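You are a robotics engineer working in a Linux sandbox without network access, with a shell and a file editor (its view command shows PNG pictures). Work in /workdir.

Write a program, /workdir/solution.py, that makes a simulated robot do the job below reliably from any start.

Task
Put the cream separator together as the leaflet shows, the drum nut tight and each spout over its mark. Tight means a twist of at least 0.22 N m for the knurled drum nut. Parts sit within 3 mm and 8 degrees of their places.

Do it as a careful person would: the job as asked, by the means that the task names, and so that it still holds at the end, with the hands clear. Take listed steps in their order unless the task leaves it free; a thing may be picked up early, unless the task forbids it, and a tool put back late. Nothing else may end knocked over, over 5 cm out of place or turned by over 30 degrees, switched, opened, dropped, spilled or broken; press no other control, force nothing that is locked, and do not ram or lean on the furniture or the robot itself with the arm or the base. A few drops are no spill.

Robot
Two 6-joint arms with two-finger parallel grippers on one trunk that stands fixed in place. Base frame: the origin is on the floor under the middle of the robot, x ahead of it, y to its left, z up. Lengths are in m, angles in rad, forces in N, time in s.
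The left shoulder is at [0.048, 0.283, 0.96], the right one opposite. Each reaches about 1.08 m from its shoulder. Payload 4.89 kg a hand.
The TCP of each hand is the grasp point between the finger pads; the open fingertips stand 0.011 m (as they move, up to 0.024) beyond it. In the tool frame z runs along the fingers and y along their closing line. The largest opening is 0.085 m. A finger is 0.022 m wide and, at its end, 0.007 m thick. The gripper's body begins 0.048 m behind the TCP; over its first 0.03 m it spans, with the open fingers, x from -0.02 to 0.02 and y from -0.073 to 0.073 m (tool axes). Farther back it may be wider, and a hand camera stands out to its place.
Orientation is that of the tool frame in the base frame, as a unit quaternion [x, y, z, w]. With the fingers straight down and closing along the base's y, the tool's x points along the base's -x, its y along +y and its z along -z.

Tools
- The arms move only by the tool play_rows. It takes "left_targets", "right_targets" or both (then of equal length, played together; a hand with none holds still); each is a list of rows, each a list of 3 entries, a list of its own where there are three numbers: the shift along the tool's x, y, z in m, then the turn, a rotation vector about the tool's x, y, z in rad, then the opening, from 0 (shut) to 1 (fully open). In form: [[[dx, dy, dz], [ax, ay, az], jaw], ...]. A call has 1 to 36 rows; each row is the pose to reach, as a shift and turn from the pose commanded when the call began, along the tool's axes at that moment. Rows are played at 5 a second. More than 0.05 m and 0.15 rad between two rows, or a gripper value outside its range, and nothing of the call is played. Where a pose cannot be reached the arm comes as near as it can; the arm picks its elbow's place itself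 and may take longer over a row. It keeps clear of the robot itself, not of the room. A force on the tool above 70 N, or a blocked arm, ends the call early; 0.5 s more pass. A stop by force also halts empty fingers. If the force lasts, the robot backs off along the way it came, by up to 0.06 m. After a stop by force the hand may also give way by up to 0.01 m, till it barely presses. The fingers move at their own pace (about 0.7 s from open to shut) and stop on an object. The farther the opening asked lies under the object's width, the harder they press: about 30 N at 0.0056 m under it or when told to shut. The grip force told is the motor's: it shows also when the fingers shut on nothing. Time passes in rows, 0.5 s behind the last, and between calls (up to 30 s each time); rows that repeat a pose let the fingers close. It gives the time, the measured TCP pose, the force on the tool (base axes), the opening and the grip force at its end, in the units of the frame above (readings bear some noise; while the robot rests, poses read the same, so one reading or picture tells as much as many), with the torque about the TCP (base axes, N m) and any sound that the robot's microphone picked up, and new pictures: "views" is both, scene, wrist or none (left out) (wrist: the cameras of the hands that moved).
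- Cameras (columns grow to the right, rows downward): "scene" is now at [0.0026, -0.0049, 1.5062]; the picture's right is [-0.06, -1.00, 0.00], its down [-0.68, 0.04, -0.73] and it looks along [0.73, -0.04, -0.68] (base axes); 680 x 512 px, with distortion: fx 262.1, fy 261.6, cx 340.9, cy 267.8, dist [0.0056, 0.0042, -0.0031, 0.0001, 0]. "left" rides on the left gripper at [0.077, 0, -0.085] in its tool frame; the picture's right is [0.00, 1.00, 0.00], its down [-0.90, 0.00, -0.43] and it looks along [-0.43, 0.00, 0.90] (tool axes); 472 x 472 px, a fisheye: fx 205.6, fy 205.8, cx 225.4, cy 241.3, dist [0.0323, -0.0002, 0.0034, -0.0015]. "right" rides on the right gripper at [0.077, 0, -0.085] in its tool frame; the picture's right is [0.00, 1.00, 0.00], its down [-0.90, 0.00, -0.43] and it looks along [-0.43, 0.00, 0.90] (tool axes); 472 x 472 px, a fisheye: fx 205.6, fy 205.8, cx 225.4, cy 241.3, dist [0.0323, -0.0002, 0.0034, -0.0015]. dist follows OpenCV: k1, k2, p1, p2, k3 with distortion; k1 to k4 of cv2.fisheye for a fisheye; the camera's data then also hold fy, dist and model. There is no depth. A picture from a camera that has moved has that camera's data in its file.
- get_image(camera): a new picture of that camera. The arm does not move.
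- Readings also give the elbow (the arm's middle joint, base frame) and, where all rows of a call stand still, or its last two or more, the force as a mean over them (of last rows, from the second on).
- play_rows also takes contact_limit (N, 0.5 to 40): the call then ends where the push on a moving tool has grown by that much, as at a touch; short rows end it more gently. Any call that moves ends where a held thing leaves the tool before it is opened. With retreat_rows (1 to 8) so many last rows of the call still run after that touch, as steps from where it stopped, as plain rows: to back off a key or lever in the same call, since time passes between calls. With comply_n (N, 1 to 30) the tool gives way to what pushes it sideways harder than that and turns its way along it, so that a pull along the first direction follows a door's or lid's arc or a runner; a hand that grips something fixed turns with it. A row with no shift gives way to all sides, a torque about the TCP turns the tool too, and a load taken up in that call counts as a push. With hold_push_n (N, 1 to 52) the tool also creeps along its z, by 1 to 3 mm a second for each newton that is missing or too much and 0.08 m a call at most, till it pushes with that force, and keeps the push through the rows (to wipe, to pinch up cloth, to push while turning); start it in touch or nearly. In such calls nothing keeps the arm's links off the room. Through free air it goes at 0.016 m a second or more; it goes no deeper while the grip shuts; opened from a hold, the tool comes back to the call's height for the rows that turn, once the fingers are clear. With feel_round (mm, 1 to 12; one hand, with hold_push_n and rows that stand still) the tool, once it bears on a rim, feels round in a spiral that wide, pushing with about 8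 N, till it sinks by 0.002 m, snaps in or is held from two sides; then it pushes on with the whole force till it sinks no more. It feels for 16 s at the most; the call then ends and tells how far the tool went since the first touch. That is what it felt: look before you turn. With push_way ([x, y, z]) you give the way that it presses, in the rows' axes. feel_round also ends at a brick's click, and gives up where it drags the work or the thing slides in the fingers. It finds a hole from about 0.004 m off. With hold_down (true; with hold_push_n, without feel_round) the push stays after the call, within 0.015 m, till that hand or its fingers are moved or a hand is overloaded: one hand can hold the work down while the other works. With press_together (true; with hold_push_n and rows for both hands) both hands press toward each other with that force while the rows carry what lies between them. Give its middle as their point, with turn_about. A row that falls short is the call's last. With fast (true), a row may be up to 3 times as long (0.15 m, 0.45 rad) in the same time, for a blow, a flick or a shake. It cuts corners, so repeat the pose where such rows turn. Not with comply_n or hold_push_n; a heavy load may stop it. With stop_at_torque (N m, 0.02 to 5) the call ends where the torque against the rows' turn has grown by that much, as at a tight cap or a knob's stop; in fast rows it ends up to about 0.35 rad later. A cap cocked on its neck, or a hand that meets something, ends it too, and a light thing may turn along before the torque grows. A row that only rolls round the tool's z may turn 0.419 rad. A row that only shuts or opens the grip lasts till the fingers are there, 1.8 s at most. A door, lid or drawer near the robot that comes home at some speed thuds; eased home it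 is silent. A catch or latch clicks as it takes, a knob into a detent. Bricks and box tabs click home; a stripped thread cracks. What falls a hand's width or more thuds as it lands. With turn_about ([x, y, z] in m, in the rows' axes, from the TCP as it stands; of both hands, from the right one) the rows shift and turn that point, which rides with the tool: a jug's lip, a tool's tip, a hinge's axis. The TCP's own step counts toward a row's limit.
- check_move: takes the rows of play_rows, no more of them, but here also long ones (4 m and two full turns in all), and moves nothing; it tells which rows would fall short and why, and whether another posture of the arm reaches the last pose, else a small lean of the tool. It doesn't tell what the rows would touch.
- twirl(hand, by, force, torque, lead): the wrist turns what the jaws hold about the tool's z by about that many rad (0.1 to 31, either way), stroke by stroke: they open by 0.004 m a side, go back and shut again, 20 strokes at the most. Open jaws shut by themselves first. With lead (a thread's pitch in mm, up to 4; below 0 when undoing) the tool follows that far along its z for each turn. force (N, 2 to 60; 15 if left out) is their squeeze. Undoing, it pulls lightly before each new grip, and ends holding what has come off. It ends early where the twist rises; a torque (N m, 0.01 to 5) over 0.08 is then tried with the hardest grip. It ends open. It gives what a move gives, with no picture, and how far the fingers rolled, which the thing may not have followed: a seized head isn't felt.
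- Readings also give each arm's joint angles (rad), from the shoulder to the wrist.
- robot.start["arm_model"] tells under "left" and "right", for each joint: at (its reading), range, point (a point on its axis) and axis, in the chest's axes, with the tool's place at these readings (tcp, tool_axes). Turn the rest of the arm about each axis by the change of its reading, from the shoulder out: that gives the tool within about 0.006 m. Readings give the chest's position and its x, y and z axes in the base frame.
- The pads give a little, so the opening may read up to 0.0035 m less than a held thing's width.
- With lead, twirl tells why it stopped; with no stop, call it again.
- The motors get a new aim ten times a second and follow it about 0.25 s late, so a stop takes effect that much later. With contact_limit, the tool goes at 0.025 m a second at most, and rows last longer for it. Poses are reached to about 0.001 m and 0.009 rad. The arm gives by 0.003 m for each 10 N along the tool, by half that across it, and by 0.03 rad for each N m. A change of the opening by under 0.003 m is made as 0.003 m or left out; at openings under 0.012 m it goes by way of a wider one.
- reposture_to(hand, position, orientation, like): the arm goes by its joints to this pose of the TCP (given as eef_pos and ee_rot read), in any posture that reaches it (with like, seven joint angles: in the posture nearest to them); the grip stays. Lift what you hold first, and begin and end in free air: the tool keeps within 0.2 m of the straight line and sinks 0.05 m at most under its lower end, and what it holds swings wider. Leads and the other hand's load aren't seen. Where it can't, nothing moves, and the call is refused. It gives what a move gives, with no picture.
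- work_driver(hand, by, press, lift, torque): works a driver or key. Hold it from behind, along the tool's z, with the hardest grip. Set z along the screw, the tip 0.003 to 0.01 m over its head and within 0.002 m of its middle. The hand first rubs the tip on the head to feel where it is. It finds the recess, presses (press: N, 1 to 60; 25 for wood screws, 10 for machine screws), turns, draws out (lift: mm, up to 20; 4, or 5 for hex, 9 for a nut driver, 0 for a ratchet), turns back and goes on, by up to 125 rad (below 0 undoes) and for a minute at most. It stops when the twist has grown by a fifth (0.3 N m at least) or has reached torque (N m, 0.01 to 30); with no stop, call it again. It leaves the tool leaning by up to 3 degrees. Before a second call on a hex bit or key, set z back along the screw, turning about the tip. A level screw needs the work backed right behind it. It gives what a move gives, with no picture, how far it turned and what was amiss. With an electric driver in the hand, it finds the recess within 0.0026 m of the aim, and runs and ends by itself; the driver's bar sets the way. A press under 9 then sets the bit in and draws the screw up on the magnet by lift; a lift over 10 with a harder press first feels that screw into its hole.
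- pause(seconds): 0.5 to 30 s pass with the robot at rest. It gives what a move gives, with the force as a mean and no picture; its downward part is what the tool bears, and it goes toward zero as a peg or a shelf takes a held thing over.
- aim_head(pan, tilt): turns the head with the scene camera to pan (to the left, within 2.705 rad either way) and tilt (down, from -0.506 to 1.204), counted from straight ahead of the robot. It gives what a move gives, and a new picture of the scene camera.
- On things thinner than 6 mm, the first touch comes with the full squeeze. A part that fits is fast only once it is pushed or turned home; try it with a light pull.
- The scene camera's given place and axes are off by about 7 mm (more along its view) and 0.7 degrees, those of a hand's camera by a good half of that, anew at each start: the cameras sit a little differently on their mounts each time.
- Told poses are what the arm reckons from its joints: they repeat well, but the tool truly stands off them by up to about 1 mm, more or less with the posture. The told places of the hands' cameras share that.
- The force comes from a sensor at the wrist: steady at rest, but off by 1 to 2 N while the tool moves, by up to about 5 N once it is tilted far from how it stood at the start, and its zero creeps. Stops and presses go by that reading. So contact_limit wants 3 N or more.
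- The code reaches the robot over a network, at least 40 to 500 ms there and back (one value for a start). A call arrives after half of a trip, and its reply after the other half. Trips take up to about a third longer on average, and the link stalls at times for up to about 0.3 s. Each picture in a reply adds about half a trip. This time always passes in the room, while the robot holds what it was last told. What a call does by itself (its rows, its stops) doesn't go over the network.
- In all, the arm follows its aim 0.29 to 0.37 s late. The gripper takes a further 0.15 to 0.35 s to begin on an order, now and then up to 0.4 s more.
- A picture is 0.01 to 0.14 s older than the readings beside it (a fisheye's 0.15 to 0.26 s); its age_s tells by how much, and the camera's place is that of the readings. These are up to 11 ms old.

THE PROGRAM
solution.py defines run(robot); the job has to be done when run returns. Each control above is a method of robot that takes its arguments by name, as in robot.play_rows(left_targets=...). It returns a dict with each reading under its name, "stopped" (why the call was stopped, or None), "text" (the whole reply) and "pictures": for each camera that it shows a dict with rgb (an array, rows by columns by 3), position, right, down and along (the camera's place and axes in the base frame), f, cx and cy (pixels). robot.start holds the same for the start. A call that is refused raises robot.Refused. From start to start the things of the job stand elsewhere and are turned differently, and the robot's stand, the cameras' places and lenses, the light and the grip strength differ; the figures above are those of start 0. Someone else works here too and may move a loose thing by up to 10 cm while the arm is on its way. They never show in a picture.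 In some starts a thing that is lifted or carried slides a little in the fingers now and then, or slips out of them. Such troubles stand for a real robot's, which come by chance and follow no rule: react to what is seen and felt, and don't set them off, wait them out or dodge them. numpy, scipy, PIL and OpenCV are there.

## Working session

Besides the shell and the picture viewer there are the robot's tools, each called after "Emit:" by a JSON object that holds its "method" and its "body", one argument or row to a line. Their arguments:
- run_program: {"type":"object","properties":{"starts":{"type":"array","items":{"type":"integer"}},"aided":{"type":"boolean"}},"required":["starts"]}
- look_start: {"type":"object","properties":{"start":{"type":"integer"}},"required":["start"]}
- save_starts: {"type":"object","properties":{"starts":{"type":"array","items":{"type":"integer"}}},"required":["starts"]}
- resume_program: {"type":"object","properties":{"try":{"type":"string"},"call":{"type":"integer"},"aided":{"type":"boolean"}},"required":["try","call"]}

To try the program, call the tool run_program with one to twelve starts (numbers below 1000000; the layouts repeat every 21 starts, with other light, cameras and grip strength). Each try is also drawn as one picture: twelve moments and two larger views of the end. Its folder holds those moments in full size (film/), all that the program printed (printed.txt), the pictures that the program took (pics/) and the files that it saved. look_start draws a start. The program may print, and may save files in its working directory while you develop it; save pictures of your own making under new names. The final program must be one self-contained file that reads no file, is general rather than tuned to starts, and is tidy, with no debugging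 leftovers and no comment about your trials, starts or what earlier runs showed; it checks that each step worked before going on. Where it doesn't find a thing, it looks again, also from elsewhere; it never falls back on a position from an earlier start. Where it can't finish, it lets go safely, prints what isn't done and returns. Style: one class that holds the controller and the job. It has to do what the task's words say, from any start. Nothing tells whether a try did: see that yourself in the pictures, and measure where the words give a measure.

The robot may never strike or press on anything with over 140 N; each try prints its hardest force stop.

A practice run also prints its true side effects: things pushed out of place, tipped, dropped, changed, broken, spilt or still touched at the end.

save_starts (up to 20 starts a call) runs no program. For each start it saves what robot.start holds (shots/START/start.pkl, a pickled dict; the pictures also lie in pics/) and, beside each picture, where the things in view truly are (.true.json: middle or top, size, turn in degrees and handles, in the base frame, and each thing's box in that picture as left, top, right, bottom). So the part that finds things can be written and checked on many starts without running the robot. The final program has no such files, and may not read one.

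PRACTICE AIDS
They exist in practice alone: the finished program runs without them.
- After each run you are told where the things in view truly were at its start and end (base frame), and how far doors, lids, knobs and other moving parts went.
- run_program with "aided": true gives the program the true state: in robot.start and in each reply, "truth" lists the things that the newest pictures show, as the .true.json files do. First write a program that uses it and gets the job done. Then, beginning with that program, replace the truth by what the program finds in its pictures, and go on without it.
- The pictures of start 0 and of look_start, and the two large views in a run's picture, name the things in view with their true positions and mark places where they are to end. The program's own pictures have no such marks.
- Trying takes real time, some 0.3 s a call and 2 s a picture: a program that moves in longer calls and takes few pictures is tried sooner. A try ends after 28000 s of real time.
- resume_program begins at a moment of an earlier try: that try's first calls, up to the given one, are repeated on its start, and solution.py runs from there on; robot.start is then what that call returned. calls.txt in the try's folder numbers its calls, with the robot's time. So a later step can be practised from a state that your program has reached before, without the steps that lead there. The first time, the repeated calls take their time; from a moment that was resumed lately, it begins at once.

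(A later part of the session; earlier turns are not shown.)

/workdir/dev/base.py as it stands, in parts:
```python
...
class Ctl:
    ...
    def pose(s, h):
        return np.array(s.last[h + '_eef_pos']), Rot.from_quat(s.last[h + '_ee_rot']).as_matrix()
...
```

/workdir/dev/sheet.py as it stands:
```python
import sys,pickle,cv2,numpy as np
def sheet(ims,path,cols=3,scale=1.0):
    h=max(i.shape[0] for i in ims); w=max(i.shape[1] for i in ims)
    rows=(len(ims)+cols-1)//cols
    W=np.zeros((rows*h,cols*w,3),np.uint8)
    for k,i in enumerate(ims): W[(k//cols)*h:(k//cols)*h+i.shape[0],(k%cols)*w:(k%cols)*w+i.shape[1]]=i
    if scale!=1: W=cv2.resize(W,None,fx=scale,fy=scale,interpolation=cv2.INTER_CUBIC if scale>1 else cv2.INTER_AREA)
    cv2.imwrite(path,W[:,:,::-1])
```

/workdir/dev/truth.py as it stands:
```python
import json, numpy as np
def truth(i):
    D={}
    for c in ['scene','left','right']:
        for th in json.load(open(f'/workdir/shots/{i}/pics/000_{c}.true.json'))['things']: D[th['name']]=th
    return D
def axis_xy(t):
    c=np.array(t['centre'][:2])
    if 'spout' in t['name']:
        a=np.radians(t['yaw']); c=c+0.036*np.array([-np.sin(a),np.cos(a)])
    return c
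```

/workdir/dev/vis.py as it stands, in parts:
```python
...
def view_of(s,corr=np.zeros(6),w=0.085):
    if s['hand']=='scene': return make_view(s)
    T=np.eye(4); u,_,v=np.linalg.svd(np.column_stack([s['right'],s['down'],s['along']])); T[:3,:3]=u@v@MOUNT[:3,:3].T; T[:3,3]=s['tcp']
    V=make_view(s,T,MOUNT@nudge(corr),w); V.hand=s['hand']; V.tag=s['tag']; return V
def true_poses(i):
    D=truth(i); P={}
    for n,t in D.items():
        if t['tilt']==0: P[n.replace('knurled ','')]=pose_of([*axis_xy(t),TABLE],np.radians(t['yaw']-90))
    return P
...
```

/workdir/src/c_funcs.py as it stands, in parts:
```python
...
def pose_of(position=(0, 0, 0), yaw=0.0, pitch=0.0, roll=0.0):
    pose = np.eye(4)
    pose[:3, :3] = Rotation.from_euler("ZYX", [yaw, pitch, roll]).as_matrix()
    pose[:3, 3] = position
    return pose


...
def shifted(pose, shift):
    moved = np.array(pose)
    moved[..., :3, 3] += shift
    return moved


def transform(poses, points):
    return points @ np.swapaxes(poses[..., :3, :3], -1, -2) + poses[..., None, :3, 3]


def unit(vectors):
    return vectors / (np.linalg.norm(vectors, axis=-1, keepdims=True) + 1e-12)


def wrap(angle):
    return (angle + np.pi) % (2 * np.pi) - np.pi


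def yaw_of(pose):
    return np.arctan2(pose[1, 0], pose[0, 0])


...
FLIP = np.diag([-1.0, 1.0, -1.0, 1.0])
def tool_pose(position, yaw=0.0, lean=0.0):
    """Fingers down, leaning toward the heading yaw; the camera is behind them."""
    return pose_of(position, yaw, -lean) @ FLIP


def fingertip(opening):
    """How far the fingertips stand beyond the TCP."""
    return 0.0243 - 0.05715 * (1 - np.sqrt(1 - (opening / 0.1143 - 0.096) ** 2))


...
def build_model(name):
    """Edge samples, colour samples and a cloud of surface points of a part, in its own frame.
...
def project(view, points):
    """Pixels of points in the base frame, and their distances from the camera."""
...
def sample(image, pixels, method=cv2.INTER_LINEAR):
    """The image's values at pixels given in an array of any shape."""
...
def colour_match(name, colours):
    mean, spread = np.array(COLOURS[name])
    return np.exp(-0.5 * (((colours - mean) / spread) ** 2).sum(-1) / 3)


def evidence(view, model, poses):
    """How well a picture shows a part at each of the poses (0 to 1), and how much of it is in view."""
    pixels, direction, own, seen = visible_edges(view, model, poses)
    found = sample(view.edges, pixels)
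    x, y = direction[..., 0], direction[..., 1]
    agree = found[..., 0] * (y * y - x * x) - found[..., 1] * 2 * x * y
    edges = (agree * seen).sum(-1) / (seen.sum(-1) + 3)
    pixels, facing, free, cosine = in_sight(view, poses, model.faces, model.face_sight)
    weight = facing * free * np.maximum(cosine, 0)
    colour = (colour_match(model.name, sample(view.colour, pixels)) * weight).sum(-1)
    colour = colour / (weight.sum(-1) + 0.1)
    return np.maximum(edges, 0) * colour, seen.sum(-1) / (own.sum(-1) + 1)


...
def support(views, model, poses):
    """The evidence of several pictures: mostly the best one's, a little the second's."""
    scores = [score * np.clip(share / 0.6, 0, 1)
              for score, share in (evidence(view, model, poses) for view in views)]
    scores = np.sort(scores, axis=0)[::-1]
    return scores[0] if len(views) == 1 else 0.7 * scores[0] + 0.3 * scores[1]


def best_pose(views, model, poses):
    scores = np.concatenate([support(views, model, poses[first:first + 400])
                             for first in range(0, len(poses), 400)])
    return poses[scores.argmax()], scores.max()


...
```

```bash
cd /workdir; cat > src/b_colours.py <<'EOF'

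# Colour against the table's, as log ratios (lightness, red-green, yellow-blue): mean, spread.
COLOURS = {
    "housing": ((-0.5, 1.0, 0.55), (0.7, 0.35, 0.3)),
    "drum bottom": ((0.2, 0.18, 0.09), (0.35, 0.055, 0.055)),
    "disc stack": ((-0.5, 0.3, 0.78), (0.45, 0.12, 0.22)),
    "parting cone": ((-0.35, -0.37, -0.65), (0.4, 0.13, 0.17)),
    "drum hood": ((-0.1, 0.18, 0.1), (0.4, 0.07, 0.07)),
    "drum nut": ((-0.65, 0.14, 0.06), (0.4, 0.07, 0.06)),
    "milk spout": ((0.3, 0.19, 0.11), (0.22, 0.055, 0.055)),
    "cream spout": ((0.0, 0.3, 1.0), (0.4, 0.11, 0.3)),
    "float chamber": ((-0.2, 0.13, 0.04), (0.35, 0.045, 0.045)),
    "milk float": ((0.0, 0.6, 0.85), (0.35, 0.14, 0.25)),
    "supply tank": ((0.0, 0.17, 0.08), (0.4, 0.055, 0.055)),
    "tank tap": ((-0.5, -0.34, 0.14), (0.5, 0.13, 0.1)),
    "tap holder": ((0.37, 0.19, 0.11), (0.22, 0.06, 0.06)),
}
EOF
cat >> src/c_funcs.py <<'EOF'


def turned(pose, yaws):
    """The pose turned about the vertical through its origin, by each of the angles."""
    poses = np.tile(pose, (len(yaws), 1, 1))
    poses[:, :3, :3] = Rotation.from_euler("z", yaws).as_matrix() @ pose[:3, :3]
    return poses


def aim_channel(views, model, pose):
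    """The spout's pose turned so that its channel lies where the pictures show it."""
    edges, faces = (np.hypot(*samples[:, :2].T) > model.radius + 2 * MM
                    for samples in (model.edges, model.faces))
    channel = SimpleNamespace(name=model.name, edges=model.edges[edges], faces=model.faces[faces],
                              edge_sight=model.edge_sight[edges], face_sight=model.face_sight[faces])
    return best_pose(views, channel, turned(pose, np.radians(np.arange(0, 360, 0.75))))[0]


def likely_spots(views, model, spots, count):
    """The spots on the table over which the pictures best show the upright part's colour."""
    faces = model.faces[(model.faces[:, 5] > 0.5) & model.face_sight[:, -1].all(1)]
    faces = faces[np.linspace(0, len(faces) - 1, 12).astype(int), :3]
    best = np.zeros(len(spots))
    for view in views:
        pixels, distance = project(view, spots[:, None] + faces)
        free = sample(view.depth, pixels, cv2.INTER_NEAREST) > distance
        match = sample(colour_match(model.name, view.colour).astype(np.float32), pixels)
        best = np.maximum(best, (match * free).sum(1) / np.maximum(free.sum(1), 7))
    return spots[np.argsort(-best)[:count]]
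EOF
cat > dev/t2.py <<'EOF'
exec(open('dev/vis.py').read())
M={n:build_model(n) for n in OUTLINES}
DATA=pickle.load(open('dev/cal6.pkl','rb'))
G=np.mgrid[0.55:1.2:0.004,-0.72:0.72:0.004,TABLE:TABLE+1].reshape(3,-1).T
for i in map(int,sys.argv[1:]):
    S=pickle.load(open(f'runs/006_start{i}/shots.pkl','rb')); P=true_poses(i); P['housing']=DATA[i]['left'][1]
    V=[view_of(s,DATA[i][s['hand']][0]) for s in S if s['tag']=='survey']
    t=time.time(); line=''
    for n,m in M.items():
        if n=='housing' or n not in P: continue
        free=np.ones(len(G),bool)
        free&=np.linalg.norm(G-P['housing'][:3,3],axis=1)>0.06+m.radius
        sp=likely_spots(V,m,G[free],1200); C=shifted(np.tile(np.eye(4),(len(sp),1,1)),sp)
        sc=np.concatenate([support(V,m,C[k:k+400]) for k in range(0,len(C),400)])
        d=np.linalg.norm(sp-P[n][:3,3],axis=1)
        k=np.where(d>0.02,sc,0).argmax(); near=min(P,key=lambda o:np.linalg.norm(P[o][:3,3]-sp[k])); dn=np.linalg.norm(P[near][:3,3]-sp[k])
        line+=' %s %.2f/%.2f%s'%(n.split()[-1][:4],np.where(d<0.006,sc,0).max(),np.where(d>0.02,sc,0).max(),'('+near.split()[-1][:4]+')' if dn<0.06 and near!=n and sc[k]>0.2 else '')
        if 'spout' in n: line+=' y%.0f'%np.degrees(wrap(yaw_of(aim_channel(V,m,C[sc.argmax()]))-yaw_of(P[n])))
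    print(i,line,round(time.time()-t),flush=True)
EOF
export OMP_NUM_THREADS=1; python3 dev/t2.py 1 2 4 6 9 > /tmp/a & python3 dev/t2.py 10 11 13 15 17 > /tmp/b; wait; cat /tmp/a /tmp/b
```

```text
1  bott 0.46/0.25(cham) stac 0.47/0.20 cone 0.43/0.03 hood 0.00/0.07 nut 0.53/0.13 spou 0.00/0.15 y64 spou 0.40/0.22 y2 cham 0.57/0.26 floa 0.47/0.12 tank 0.00/0.16 tap 0.48/0.03 8
2  bott 0.47/0.23(spou) stac 0.50/0.16 cone 0.66/0.07 hood 0.00/0.16 nut 0.51/0.17 spou 0.00/0.16 y-8 spou 0.55/0.34 y-0 cham 0.55/0.25 floa 0.49/0.18 tank 0.00/0.12 tap 0.51/0.12 hold 0.00/0.15 10
4  bott 0.44/0.17 stac 0.52/0.17 cone 0.66/0.03 hood 0.00/0.14 nut 0.41/0.16 spou 0.00/0.12 y-111 spou 0.44/0.29 y-2 cham 0.51/0.25 floa 0.52/0.16 tank 0.53/0.12 tap 0.42/0.16 hold 0.45/0.20 10
6  bott 0.52/0.20 stac 0.52/0.17 cone 0.55/0.04 hood 0.00/0.28(bott) nut 0.53/0.14 spou 0.00/0.14 y118 spou 0.37/0.23 y-0 cham 0.55/0.28 floa 0.42/0.12 tank 0.51/0.15 hold 0.51/0.18 10
9  bott 0.45/0.18 stac 0.51/0.19 cone 0.62/0.04 hood 0.00/0.17 nut 0.48/0.16 spou 0.00/0.15 y32 spou 0.41/0.30 y-2 cham 0.57/0.29 floa 0.50/0.14 tank 0.00/0.15 tap 0.39/0.07 9
10  bott 0.00/0.19 stac 0.47/0.17 cone 0.68/0.04 hood 0.00/0.09 nut 0.50/0.14 spou 0.00/0.16 y-61 spou 0.53/0.33 y-2 cham 0.51/0.24 floa 0.49/0.14 tank 0.00/0.17 tap 0.41/0.08 hold 0.21/0.13 9
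11  bott 0.38/0.20(cham) stac 0.51/0.20(spou) cone 0.58/0.07 hood 0.00/0.07 nut 0.23/0.18 spou 0.00/0.13 y18 spou 0.51/0.31 y1 cham 0.51/0.24 floa 0.41/0.13 tank 0.00/0.17 tap 0.41/0.11 hold 0.00/0.19 10
13  bott 0.53/0.25(spou) stac 0.47/0.18 cone 0.55/0.06 hood 0.00/0.24(bott) nut 0.20/0.18 spou 0.00/0.12 y-145 spou 0.50/0.29 y1 cham 0.54/0.29 floa 0.55/0.14 tank 0.52/0.16 tap 0.48/0.13 hold 0.49/0.23(hood) 10
15  bott 0.40/0.18 stac 0.50/0.16 cone 0.58/0.04 hood 0.00/0.10 nut 0.45/0.20 spou 0.00/0.17 y113 spou 0.40/0.23 y-0 cham 0.57/0.27 floa 0.41/0.13 tank 0.00/0.13 tap 0.60/0.08 hold 0.00/0.15 11
17  bott 0.54/0.25(cham) stac 0.53/0.18 cone 0.61/0.05 hood 0.00/0.17 nut 0.50/0.18 spou 0.00/0.14 y119 spou 0.45/0.27 y-1 cham 0.55/0.26 floa 0.45/0.11 tank 0.00/0.16 tap 0.42/0.05 hold 0.00/0.26(hood) 10
```

```bash
cd /workdir; python3 - <<'EOF'
p='src/c_funcs.py'; s=open(p).read()
i=s.index('def likely_spots')
s=s[:i]+'''def likely_spots(views, model, spots, count):
    """The spots on the table where the pictures show the upright part's colour and its top edges."""
    faces = model.faces[(model.faces[:, 5] > 0.5) & model.face_sight[:, -1].all(1)]
    faces = faces[np.linspace(0, len(faces) - 1, 10).astype(int), :3]
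    edges = model.edges[model.edge_sight[:, 14].all(1) & ~model.edges[:, 6:].any(1)]
    edges = edges[np.linspace(0, len(edges) - 1, 30).astype(int)]
    best = np.zeros(len(spots))
    for view in views:
        pixels, distance = project(view, spots[:, None] + faces)
        free = sample(view.depth, pixels, cv2.INTER_NEAREST) > distance
        match = sample(colour_match(model.name, view.colour).astype(np.float32), pixels)
        colour = (match * free).sum(1) / np.maximum(free.sum(1), 6)
        keep = np.flatnonzero(colour > 0.25)
        pixels, _ = project(view, spots[keep, None] + edges[:, :3])
        ahead, _ = project(view, spots[keep, None] + edges[:, :3] + MM * edges[:, 3:6])
        agree = edge_match(cv2.GaussianBlur(view.edges, (0, 0), 0.8), pixels, unit(ahead - pixels))
        best[keep] = np.maximum(best[keep], colour[keep] * agree.mean(1))
    return spots[np.argsort(-best)[:count]]
'''
s=s.replace('''    found = sample(view.edges, pixels)
    x, y = direction[..., 0], direction[..., 1]
    agree = found[..., 0] * (y * y - x * x) - found[..., 1] * 2 * x * y
    edges = (agree * seen).sum(-1) / (seen.sum(-1) + 3)
''','''    edges = (edge_match(view.edges, pixels, direction) * seen).sum(-1) / (seen.sum(-1) + 3)
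''').replace('''def evidence(''','''def edge_match(edges, pixels, direction):
    """Near 1 where a picture has an edge in that direction, near -1 where it has one across it."""
    found = sample(edges, pixels)
    x, y = direction[..., 0], direction[..., 1]
    return found[..., 0] * (y * y - x * x) - found[..., 1] * 2 * x * y


def evidence(''')
open(p,'w').write(s)
EOF
sed -i 's/G\[free\],1200/G[free],400/' dev/t2.py
export OMP_NUM_THREADS=1; python3 dev/t2.py 1 2 4 6 9 > /tmp/a & python3 dev/t2.py 10 11 13 15 17 > /tmp/b; wait; cat /tmp/a /tmp/b
```

```text
1  bott 0.46/0.20 stac 0.47/0.20 cone 0.43/0.03 hood 0.44/0.30(cham) nut 0.53/0.21 spou 0.35/0.21(tank) y1 spou 0.40/0.22 y2 cham 0.57/0.26 floa 0.47/0.12 tank 0.59/0.16 tap 0.48/0.03 7
2  bott 0.00/0.17 stac 0.50/0.16 cone 0.66/0.07 hood 0.43/0.26(cham) nut 0.51/0.21 spou 0.32/0.20 y1 spou 0.55/0.34 y-0 cham 0.55/0.25 floa 0.49/0.18 tank 0.56/0.16 tap 0.51/0.12 hold 0.44/0.21(tank) 8
4  bott 0.00/0.17 stac 0.52/0.17 cone 0.66/0.03 hood 0.50/0.18 nut 0.48/0.20 spou 0.33/0.18 y-0 spou 0.44/0.29 y-2 cham 0.51/0.25 floa 0.52/0.16 tank 0.53/0.14 tap 0.42/0.16 hold 0.45/0.17 8
6  bott 0.00/0.20 stac 0.52/0.17 cone 0.55/0.04 hood 0.48/0.24(spou) nut 0.53/0.21(hood) spou 0.35/0.21(tank) y2 spou 0.37/0.23 y-0 cham 0.55/0.28 floa 0.42/0.12 tank 0.56/0.17 hold 0.51/0.28(hood) 7
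9  bott 0.45/0.13 stac 0.51/0.18 cone 0.62/0.04 hood 0.42/0.23(cham) nut 0.48/0.21(cham) spou 0.36/0.20(tank) y0 spou 0.41/0.30 y-2 cham 0.57/0.29 floa 0.50/0.14 tank 0.58/0.18 tap 0.39/0.07 7
10  bott 0.47/0.15 stac 0.47/0.17 cone 0.68/0.04 hood 0.41/0.24(spou) nut 0.50/0.21(hood) spou 0.32/0.21(tank) y-1 spou 0.53/0.33 y-2 cham 0.51/0.24 floa 0.49/0.14 tank 0.52/0.17 tap 0.41/0.08 hold 0.43/0.23(hood) 8
11  bott 0.36/0.20(cham) stac 0.51/0.20(spou) cone 0.58/0.07 hood 0.42/0.26(bott) nut 0.46/0.17 spou 0.30/0.15 y0 spou 0.51/0.31 y1 cham 0.51/0.24 floa 0.41/0.13 tank 0.38/0.13 tap 0.41/0.11 hold 0.37/0.19 8
13  bott 0.53/0.23(spou) stac 0.47/0.18 cone 0.55/0.06 hood 0.48/0.27(bott) nut 0.43/0.21(hood) spou 0.35/0.20(tank) y0 spou 0.50/0.29 y1 cham 0.54/0.29 floa 0.55/0.14 tank 0.52/0.16 tap 0.48/0.04 hold 0.49/0.23(bott) 8
15  bott 0.55/0.18 stac 0.50/0.16 cone 0.58/0.04 hood 0.44/0.26(bott) nut 0.49/0.22(cham) spou 0.32/0.19 y1 spou 0.40/0.23 y-0 cham 0.57/0.27 floa 0.41/0.13 tank 0.59/0.15 tap 0.60/0.04 hold 0.44/0.18 8
17  bott 0.54/0.21(cham) stac 0.53/0.18 cone 0.61/0.05 hood 0.45/0.24(bott) nut 0.50/0.23(cham) spou 0.37/0.19 y-2 spou 0.45/0.27 y-1 cham 0.55/0.26 floa 0.45/0.11 tank 0.54/0.15 tap 0.42/0.04 hold 0.46/0.26(hood) 8
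```

```bash
cd /workdir; python3 - <<'EOF'
p='src/c_funcs.py'; s=open(p).read()
s=s.replace("model.face_sight[:, -1].all(1)]","(model.face_sight[:, -1].mean(1) > 0.7)]").replace("model.edge_sight[:, 14].all(1) &","(model.edge_sight[:, 14].mean(1) > 0.7) &")
open(p,'w').write(s)
EOF
cat > src/b_job.py <<'EOF'

# The leaflet's steps: the part, the height in mm of its foot when seated, and the height of
# its foot at which it first meets what is already there.
STEPS = {
    "drum bottom": (76, 95), "disc stack": (82, 140), "parting cone": (106, 140),
    "drum hood": (82, 140), "drum nut": (142, 154), "milk spout": (100, 120),
    "cream spout": (122, 136), "float chamber": (144, 151), "milk float": (162, 174),
    "supply tank": (177, 185), "tank tap": (193, 217),
}
NUT_TWIST = 0.22

# Grips in mm: width, the fingertips' lowest height, the surface under them, the distance from
# the part's axis, whether the fingers close across or along that radius; greatest lean in degrees.
CHANNEL_GRIP = (22, 6, 2, 81, "across", 24)
HOLE_GRIP = (40, 12, 4, 42, "along", 40)
GRIPS = {
    "drum bottom": [(18, 40, 6, 0, "across", 40)],
    "disc stack": [(27, 37, 32, 0, "across", 40)],
    "parting cone": [(34, 25.5, 21.5, 0, "across", 40)],
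    "drum hood": [(42, 44, 40, 0, "across", 40)],
    "drum nut": [(36, 3, 1.5, 0, "across", 40)],
    "milk spout": [CHANNEL_GRIP],
    "cream spout": [CHANNEL_GRIP],
    "float chamber": [(58, 20, 19, 0, "across", 24)],
    "milk float": [(14, 13, 11.5, 0, "across", 32)],
    "supply tank": [(18, 21, 17, 0, "across", 24)],
    "tank tap": [(26, 73, 0, 0, "across", 56)],
}
EOF
cat > src/d_kin.py <<'EOF'


def arm_posture(hand, tools):
    """For tool poses: the reach to spare, the wrist's roll, the arm's heading and balls round it."""
    base = np.array([BASE_X, SIDE[hand] * BASE_Y, SHOULDER])
    along = tools[..., :3, 2]
    wrist = tools[..., :3, 3] - TOOL_LENGTH * along
    x, y, _ = np.moveaxis(wrist - base, -1, 0)
    heading = np.arctan2(y, x) + SIDE[hand] * np.arcsin(ARM_OFFSET / np.hypot(x, y))
    across = np.stack([-np.sin(heading), np.cos(heading), 0 * heading], -1)
    outward = unit(np.cross(along, across))
    bend = wrist - WRIST_OFFSET * outward
    forearm_end = bend + SIDE[hand] * ARM_OFFSET * across
    span = np.linalg.norm(forearm_end - base, axis=-1, keepdims=True)
    ahead = (UPPER_ARM ** 2 - FOREARM ** 2 + span ** 2) / (2 * span)
    line = (forearm_end - base) / span
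    elbow = (base + ahead * line
             + np.sqrt(np.maximum(UPPER_ARM ** 2 - ahead ** 2, 0)) * np.cross(line, across))
    roll = np.arctan2((outward * tools[..., :3, 1]).sum(-1), -(outward * tools[..., :3, 0]).sum(-1))
    balls = [wrist + 0.02 * outward, (wrist + bend) / 2, bend - 0.02 * outward,
             (bend + forearm_end) / 2]
    balls += [forearm_end + share * (elbow - forearm_end) for share in np.linspace(0, 1, 7)]
    return SimpleNamespace(slack=UPPER_ARM + FOREARM - span[..., 0], roll=roll, heading=heading,
                           line=line, balls=np.stack(balls, -2))


def hand_balls(opening):
    """Balls (x, y, z, radius) that fill the hand; the first eight are the fingers' ends."""
    half, tip = opening / 2, fingertip(opening)
    finger = [(0.007, half + 0.0035, tip - 0.004, 0.004), (-0.007, half + 0.0035, tip - 0.004, 0.004),
              (0, half + 0.005, tip - 0.016, 0.01), (0, half + 0.006, tip - 0.03, 0.011),
              (0, half + 0.015, tip - 0.05, 0.019), (0, half / 2 + 0.028, -0.055, 0.022),
              (0, 0.05 + opening / 10, -0.078, 0.02)]
    fingers = [(x, side * y, z, radius) for x, y, z, radius in finger for side in (-1, 1)]
    body = [(0, 0, -z, 0.04) for z in (0.095, 0.125, 0.155, 0.185, 0.215, 0.245)]
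    camera = [(0.083, 0, -0.1, 0.025), (0.055, 0, -0.115, 0.012), (-0.043, 0, -0.1, 0.023)]
    return np.array(fingers + body + camera)


def clearance(hand, tools, opening, things, load=None, skip_fingers=False):
    """The gap that arm, hand and load leave to the table and the things (a tree of points)."""
    balls = hand_balls(opening)[8 if skip_fingers else 0:]
    links = arm_posture(hand, tools).balls
    centres = np.concatenate([transform(tools, balls[:, :3]), links], -2)
    radii = np.r_[balls[:, 3], np.full(links.shape[-2], 0.048)]
    gaps = things.query(centres, distance_upper_bound=0.09)[0] - radii
    over_table = centres[..., 2] - radii - TABLE
    over_table[..., :0 if skip_fingers else 8] += 0.02
    gap = np.minimum(gaps, over_table).min(-1)
    if load is not None:
        gap = np.minimum(gap, things.query(transform(tools, load), distance_upper_bound=0.04)[0].min(-1))
    return np.minimum(gap, 0.04)


def within_reach(hand, tools, slack=0.004):
    """The poses, drawn in toward the arm's base as far as the arm's length demands."""
    for _ in range(6):
        posture = arm_posture(hand, tools)
        short = np.maximum(slack - posture.slack, 0)
        tools = shifted(tools, -short[..., None] * unit(posture.line * (1, 1, 0)))
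    return tools


def between(hand, start, end, step, turn=0.12):
    """Tool poses that ease from start to end; the wrist rolls the way that its range allows."""
    ends = []
    for tool in (start, end):
        yaw, pitch, roll = Rotation.from_matrix((tool @ FLIP)[:3, :3]).as_euler("ZYX")
        spin = arm_posture(hand, tool)
        near = spin.heading + spin.roll
        ends.append(np.r_[tool[:3, 3], near + wrap(yaw - near), pitch, roll])
    change = ends[1] - ends[0]
    rows = max(np.linalg.norm(change[:3]) / step, np.linalg.norm(change[3:]) / turn)
    count = int(np.ceil(rows * 1.26 + 1e-9))
    time = np.arange(1, count + 1) / count
    shares = time - np.sin(2 * np.pi * time) / (8 * np.pi)
    return np.array([pose_of(values[:3], *values[3:]) @ FLIP
                     for values in ends[0] + shares[:, None] * change])


def grip_poses(grip, headings=24):
    """The tool's poses in the part's frame for a grip, with their leans and the grip's width."""
    width, lowest, floor, offset = np.array(grip[:4]) * MM
    tools, leans = [], []
    for degrees in range(-grip[5], grip[5] + 1, 8):
        lean = np.radians(degrees)
        tip = max(lowest, floor + 0.011 * abs(np.sin(lean)))
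        if offset == 0:
            places = [(0, yaw) for yaw in np.arange(headings) * 2 * np.pi / headings]
        elif grip[4] == "across":
            places = [(0, 0), (0, np.pi)]
        else:
            places = [(angle, angle + side * np.pi / 2)
                      for angle in np.radians(np.arange(45, 316, 15)) for side in (-1, 1)]
        for angle, yaw in places:
            tool = tool_pose((offset * np.cos(angle), offset * np.sin(angle), tip), yaw, lean)
            tools.append(shifted(tool, -fingertip(width) * tool[:3, 2]))
            leans.append(lean)
    return np.array(tools), np.array(leans), width
EOF
cat > dev/t3.py <<'EOF'
exec(open('dev/vis.py').read())
for f in ('b_job','d_kin'): exec(open(f'src/{f}.py').read())
for i in (0,4,8):
    s=pickle.load(open(f'shots/{i}/start.pkl','rb'))
    for h in HANDS:
        T=np.eye(4); T[:3,:3]=Rotation.from_quat(s[h+'_ee_rot']).as_matrix(); T[:3,3]=s[h+'_eef_pos']
        p=arm_posture(h,T); q=s[h+'_joint angles']
        print(h,p.heading.round(3),p.roll.round(3),q[0],q[6],p.balls[-1],s[h+'_elbow'],p.slack.round(4),round(0.817-np.sqrt(.425**2+.392**2+2*.425*.392*np.cos(q[3])),4))
print(arm_posture('left',tool_pose([0.8,0.3,0.9],1.0,0)).roll, arm_posture('left',tool_pose([0.8,0.3,0.9],1.0,0)).heading,tool_pose([0,0,0],0,0.5)[:3,2], [fingertip(w) for w in (0,0.04,0.085)])
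T=np.eye(4); T[:3,:3]=Rotation.from_quat([-0.002, 0.953, 0.0, 0.301]).as_matrix(); T[:3,3]=[1.0365, -0.0827, 0.9231]; print(arm_posture('right',T).slack)
EOF
python3 dev/t3.py
```

```text
left -0.088 -0.088 0.089 0.089 [0.189 0.409 1.365] [0.188, 0.402, 1.3648] 0.1999 0.2
right 0.184 0.184 0.183 0.183 [ 0.071 -0.418  1.385] [0.07, -0.4112, 1.3848] 0.285 0.2846
left -0.107 -0.109 0.108 0.108 [0.2   0.405 1.361] [0.199, 0.3979, 1.3609] 0.2106 0.2105
right -0.118 -0.118 -0.119 -0.119 [ 0.08  -0.422  1.385] [0.0811, -0.415, 1.385] 0.26 0.2603
left -0.117 -0.119 0.117 0.119 [0.052 0.421 1.385] [0.0519, 0.4139, 1.3851] 0.3309 0.3308
right 0.227 0.227 0.227 0.227 [ 0.084 -0.414  1.384] [0.083, -0.4079, 1.3841] 0.2369 0.2369
-0.981050834101148 0.018949165898851983 [ 0.479  0.    -0.878] [np.float64(0.024036043235929144), np.float64(0.02242637754990824), np.float64(0.010694413132341093)]
6.777393468471171e-05
```

```bash
cd /workdir && ls . src dev runs && cat src/a_head.py src/b_colours.py src/b_job.py
```

```text
.:
dev
pics
runs
shots
solution.py
src
start0

dev:
__pycache__
base.py
cal0.pkl
cal0.py
cal1.py
cal6.pkl
cal_tmp.pkl
fit.py
geo.py
heat.py
sheet.py
t1.py
t2.py
t3.py
truth.py
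vis.py

runs:
002_start4
003_start0
004_start0
005_start0
006_start1
006_start10
006_start11
006_start13
006_start15
006_start17
006_start2
006_start4
006_start6
006_start9

src:
a_head.py
b_colours.py
b_job.py
c_funcs.py
d_kin.py
"""Puts the cream separator together in the order of its leaflet.

Every part is a solid of revolution (the spouts also have a channel). Its outline serves
to find it in the pictures, to measure how it sits in the fingers and to plan paths.
Poses are 4 x 4 matrices in the base frame; a part's origin is the middle of its foot.
"""
from types import SimpleNamespace

import cv2
import numpy as np
from scipy.optimize import least_squares
from scipy.spatial import cKDTree
from scipy.spatial.transform import Rotation

MM = 0.001
TABLE = 0.74
UP = np.array([0.0, 0.0, 1.0])
HANDS = ("left", "right")
SIDE = {"left": 1, "right": -1}

# The arm: base axis, shoulder height, links, sideways offset, wrist offset, wrist to TCP.
BASE_X, BASE_Y, SHOULDER = 0.06, 0.42, 0.96
UPPER_ARM, FOREARM, ARM_OFFSET, WRIST_OFFSET, TOOL_LENGTH = 0.425, 0.392, 0.134, 0.1, 0.242
FULL_OPENING = 0.085
CAMERA_PLACE, CAMERA_PITCH = (0.077, 0.0, -0.085), 0.4428

# Outlines as (radius, height) in mm, from the top's middle outward, down and back under.
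SPOUT_RIM = [(53, 13), (53, 29), (55.5, 29), (57, 22), (62, 22), (62, 0), (58.5, 0), (58, 10)]
OUTLINES = {
    "housing": [(0, 95), (4, 95), (6.2, 91.5), (6.2, 76), (10, 76), (10, 72), (53, 72),
                (53, 107), (55.5, 107), (57, 100), (62, 100), (65, 60), (76, 8), (76, 0), (0, 0)],
    "drum bottom": [(0, 78), (4.5, 78), (6, 76), (6, 64), (9, 64), (9, 6), (43, 6), (43.5, 13),
                    (46, 13), (46, 0), (6.5, 0), (6.5, 20), (0, 20)],
    "disc stack": [(10.4, 48), (13.5, 47), (13.5, 36), (33, 14), (33, 0), (30, 0), (10.4, 22)],
    "parting cone": [(10.4, 36), (17, 35.5), (17, 24.5), (37.3, 1), (34, 0), (10.4, 26)],
    "drum hood": [(10.4, 60), (21, 59.5), (21, 42), (42, 17), (42, 0), (39, 0), (39, 16),
                  (18, 41), (10.4, 50)],
    "drum nut": [(6.2, 14), (18, 13.5), (18, 0), (6.2, 0)],
    "milk spout": [(25, 25.5)] + SPOUT_RIM + [(25, 23)],
    "cream spout": [(22.5, 24.5)] + SPOUT_RIM + [(22.5, 22)],
    "float chamber": [(0, 18), (26.5, 18), (26.5, 30), (29, 30), (29, 18), (53, 18), (53, 41),
                      (55.5, 41), (57, 33), (62, 33), (62, 0), (58.5, 0), (58, 15), (0, 15)],
    "milk float": [(0, 23), (6.8, 23), (7, 12), (24.5, 7.5), (24.5, 3), (20, 0), (0, 0)],
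    "supply tank": [(7.2, 39.5), (9, 39.5), (9, 16), (59, 16), (75, 45), (80.5, 82), (84.5, 81.5),
                    (79, 43), (62, 13), (62, 0), (58.5, 0), (58, 12), (7.2, 12)],
    "tank tap": [(0, 90), (11.7, 90), (13, 88), (13, 76), (5.5, 76), (5.5, 3), (4, 0), (0, 0)],
    "tap holder": [(6.4, 32), (11, 32), (11, 6), (26, 5), (26, 0), (0, 0), (0, 4), (6.4, 4)],
}
# A spout's channel runs along the part's x: (distance, top, bottom) at its ends, half width.
CHANNEL, CHANNEL_HALF_WIDTH = ((61, 20, 7), (133, 14.5, 1)), 11

# Colour against the table's, as log ratios (lightness, red-green, yellow-blue): mean, spread.
COLOURS = {
    "housing": ((-0.5, 1.0, 0.55), (0.7, 0.35, 0.3)),
    "drum bottom": ((0.2, 0.18, 0.09), (0.35, 0.055, 0.055)),
    "disc stack": ((-0.5, 0.3, 0.78), (0.45, 0.12, 0.22)),
    "parting cone": ((-0.35, -0.37, -0.65), (0.4, 0.13, 0.17)),
    "drum hood": ((-0.1, 0.18, 0.1), (0.4, 0.07, 0.07)),
    "drum nut": ((-0.65, 0.14, 0.06), (0.4, 0.07, 0.06)),
    "milk spout": ((0.3, 0.19, 0.11), (0.22, 0.055, 0.055)),
    "cream spout": ((0.0, 0.3, 1.0), (0.4, 0.11, 0.3)),
    "float chamber": ((-0.2, 0.13, 0.04), (0.35, 0.045, 0.045)),
    "milk float": ((0.0, 0.6, 0.85), (0.35, 0.14, 0.25)),
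    "supply tank": ((0.0, 0.17, 0.08), (0.4, 0.055, 0.055)),
    "tank tap": ((-0.5, -0.34, 0.14), (0.5, 0.13, 0.1)),
    "tap holder": ((0.37, 0.19, 0.11), (0.22, 0.06, 0.06)),
}

# The leaflet's steps: the part, the height in mm of its foot when seated, and the height of
# its foot at which it first meets what is already there.
STEPS = {
    "drum bottom": (76, 95), "disc stack": (82, 140), "parting cone": (106, 140),
    "drum hood": (82, 140), "drum nut": (142, 154), "milk spout": (100, 120),
    "cream spout": (122, 136), "float chamber": (144, 151), "milk float": (162, 174),
    "supply tank": (177, 185), "tank tap": (193, 217),
}
NUT_TWIST = 0.22

# Grips in mm: width, the fingertips' lowest height, the surface under them, the distance from
# the part's axis, whether the fingers close across or along that radius; greatest lean in degrees.
CHANNEL_GRIP = (22, 6, 2, 81, "across", 24)
HOLE_GRIP = (40, 12, 4, 42, "along", 40)
GRIPS = {
    "drum bottom": [(18, 40, 6, 0, "across", 40)],
    "disc stack": [(27, 37, 32, 0, "across", 40)],
    "parting cone": [(34, 25.5, 21.5, 0, "across", 40)],
    "drum hood": [(42, 44, 40, 0, "across", 40)],
    "drum nut": [(36, 3, 1.5, 0, "across", 40)],
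    "milk spout": [CHANNEL_GRIP],
    "cream spout": [CHANNEL_GRIP],
    "float chamber": [(58, 20, 19, 0, "across", 24)],
    "milk float": [(14, 13, 11.5, 0, "across", 32)],
    "supply tank": [(18, 21, 17, 0, "across", 24)],
    "tank tap": [(26, 73, 0, 0, "across", 56)],
}
```

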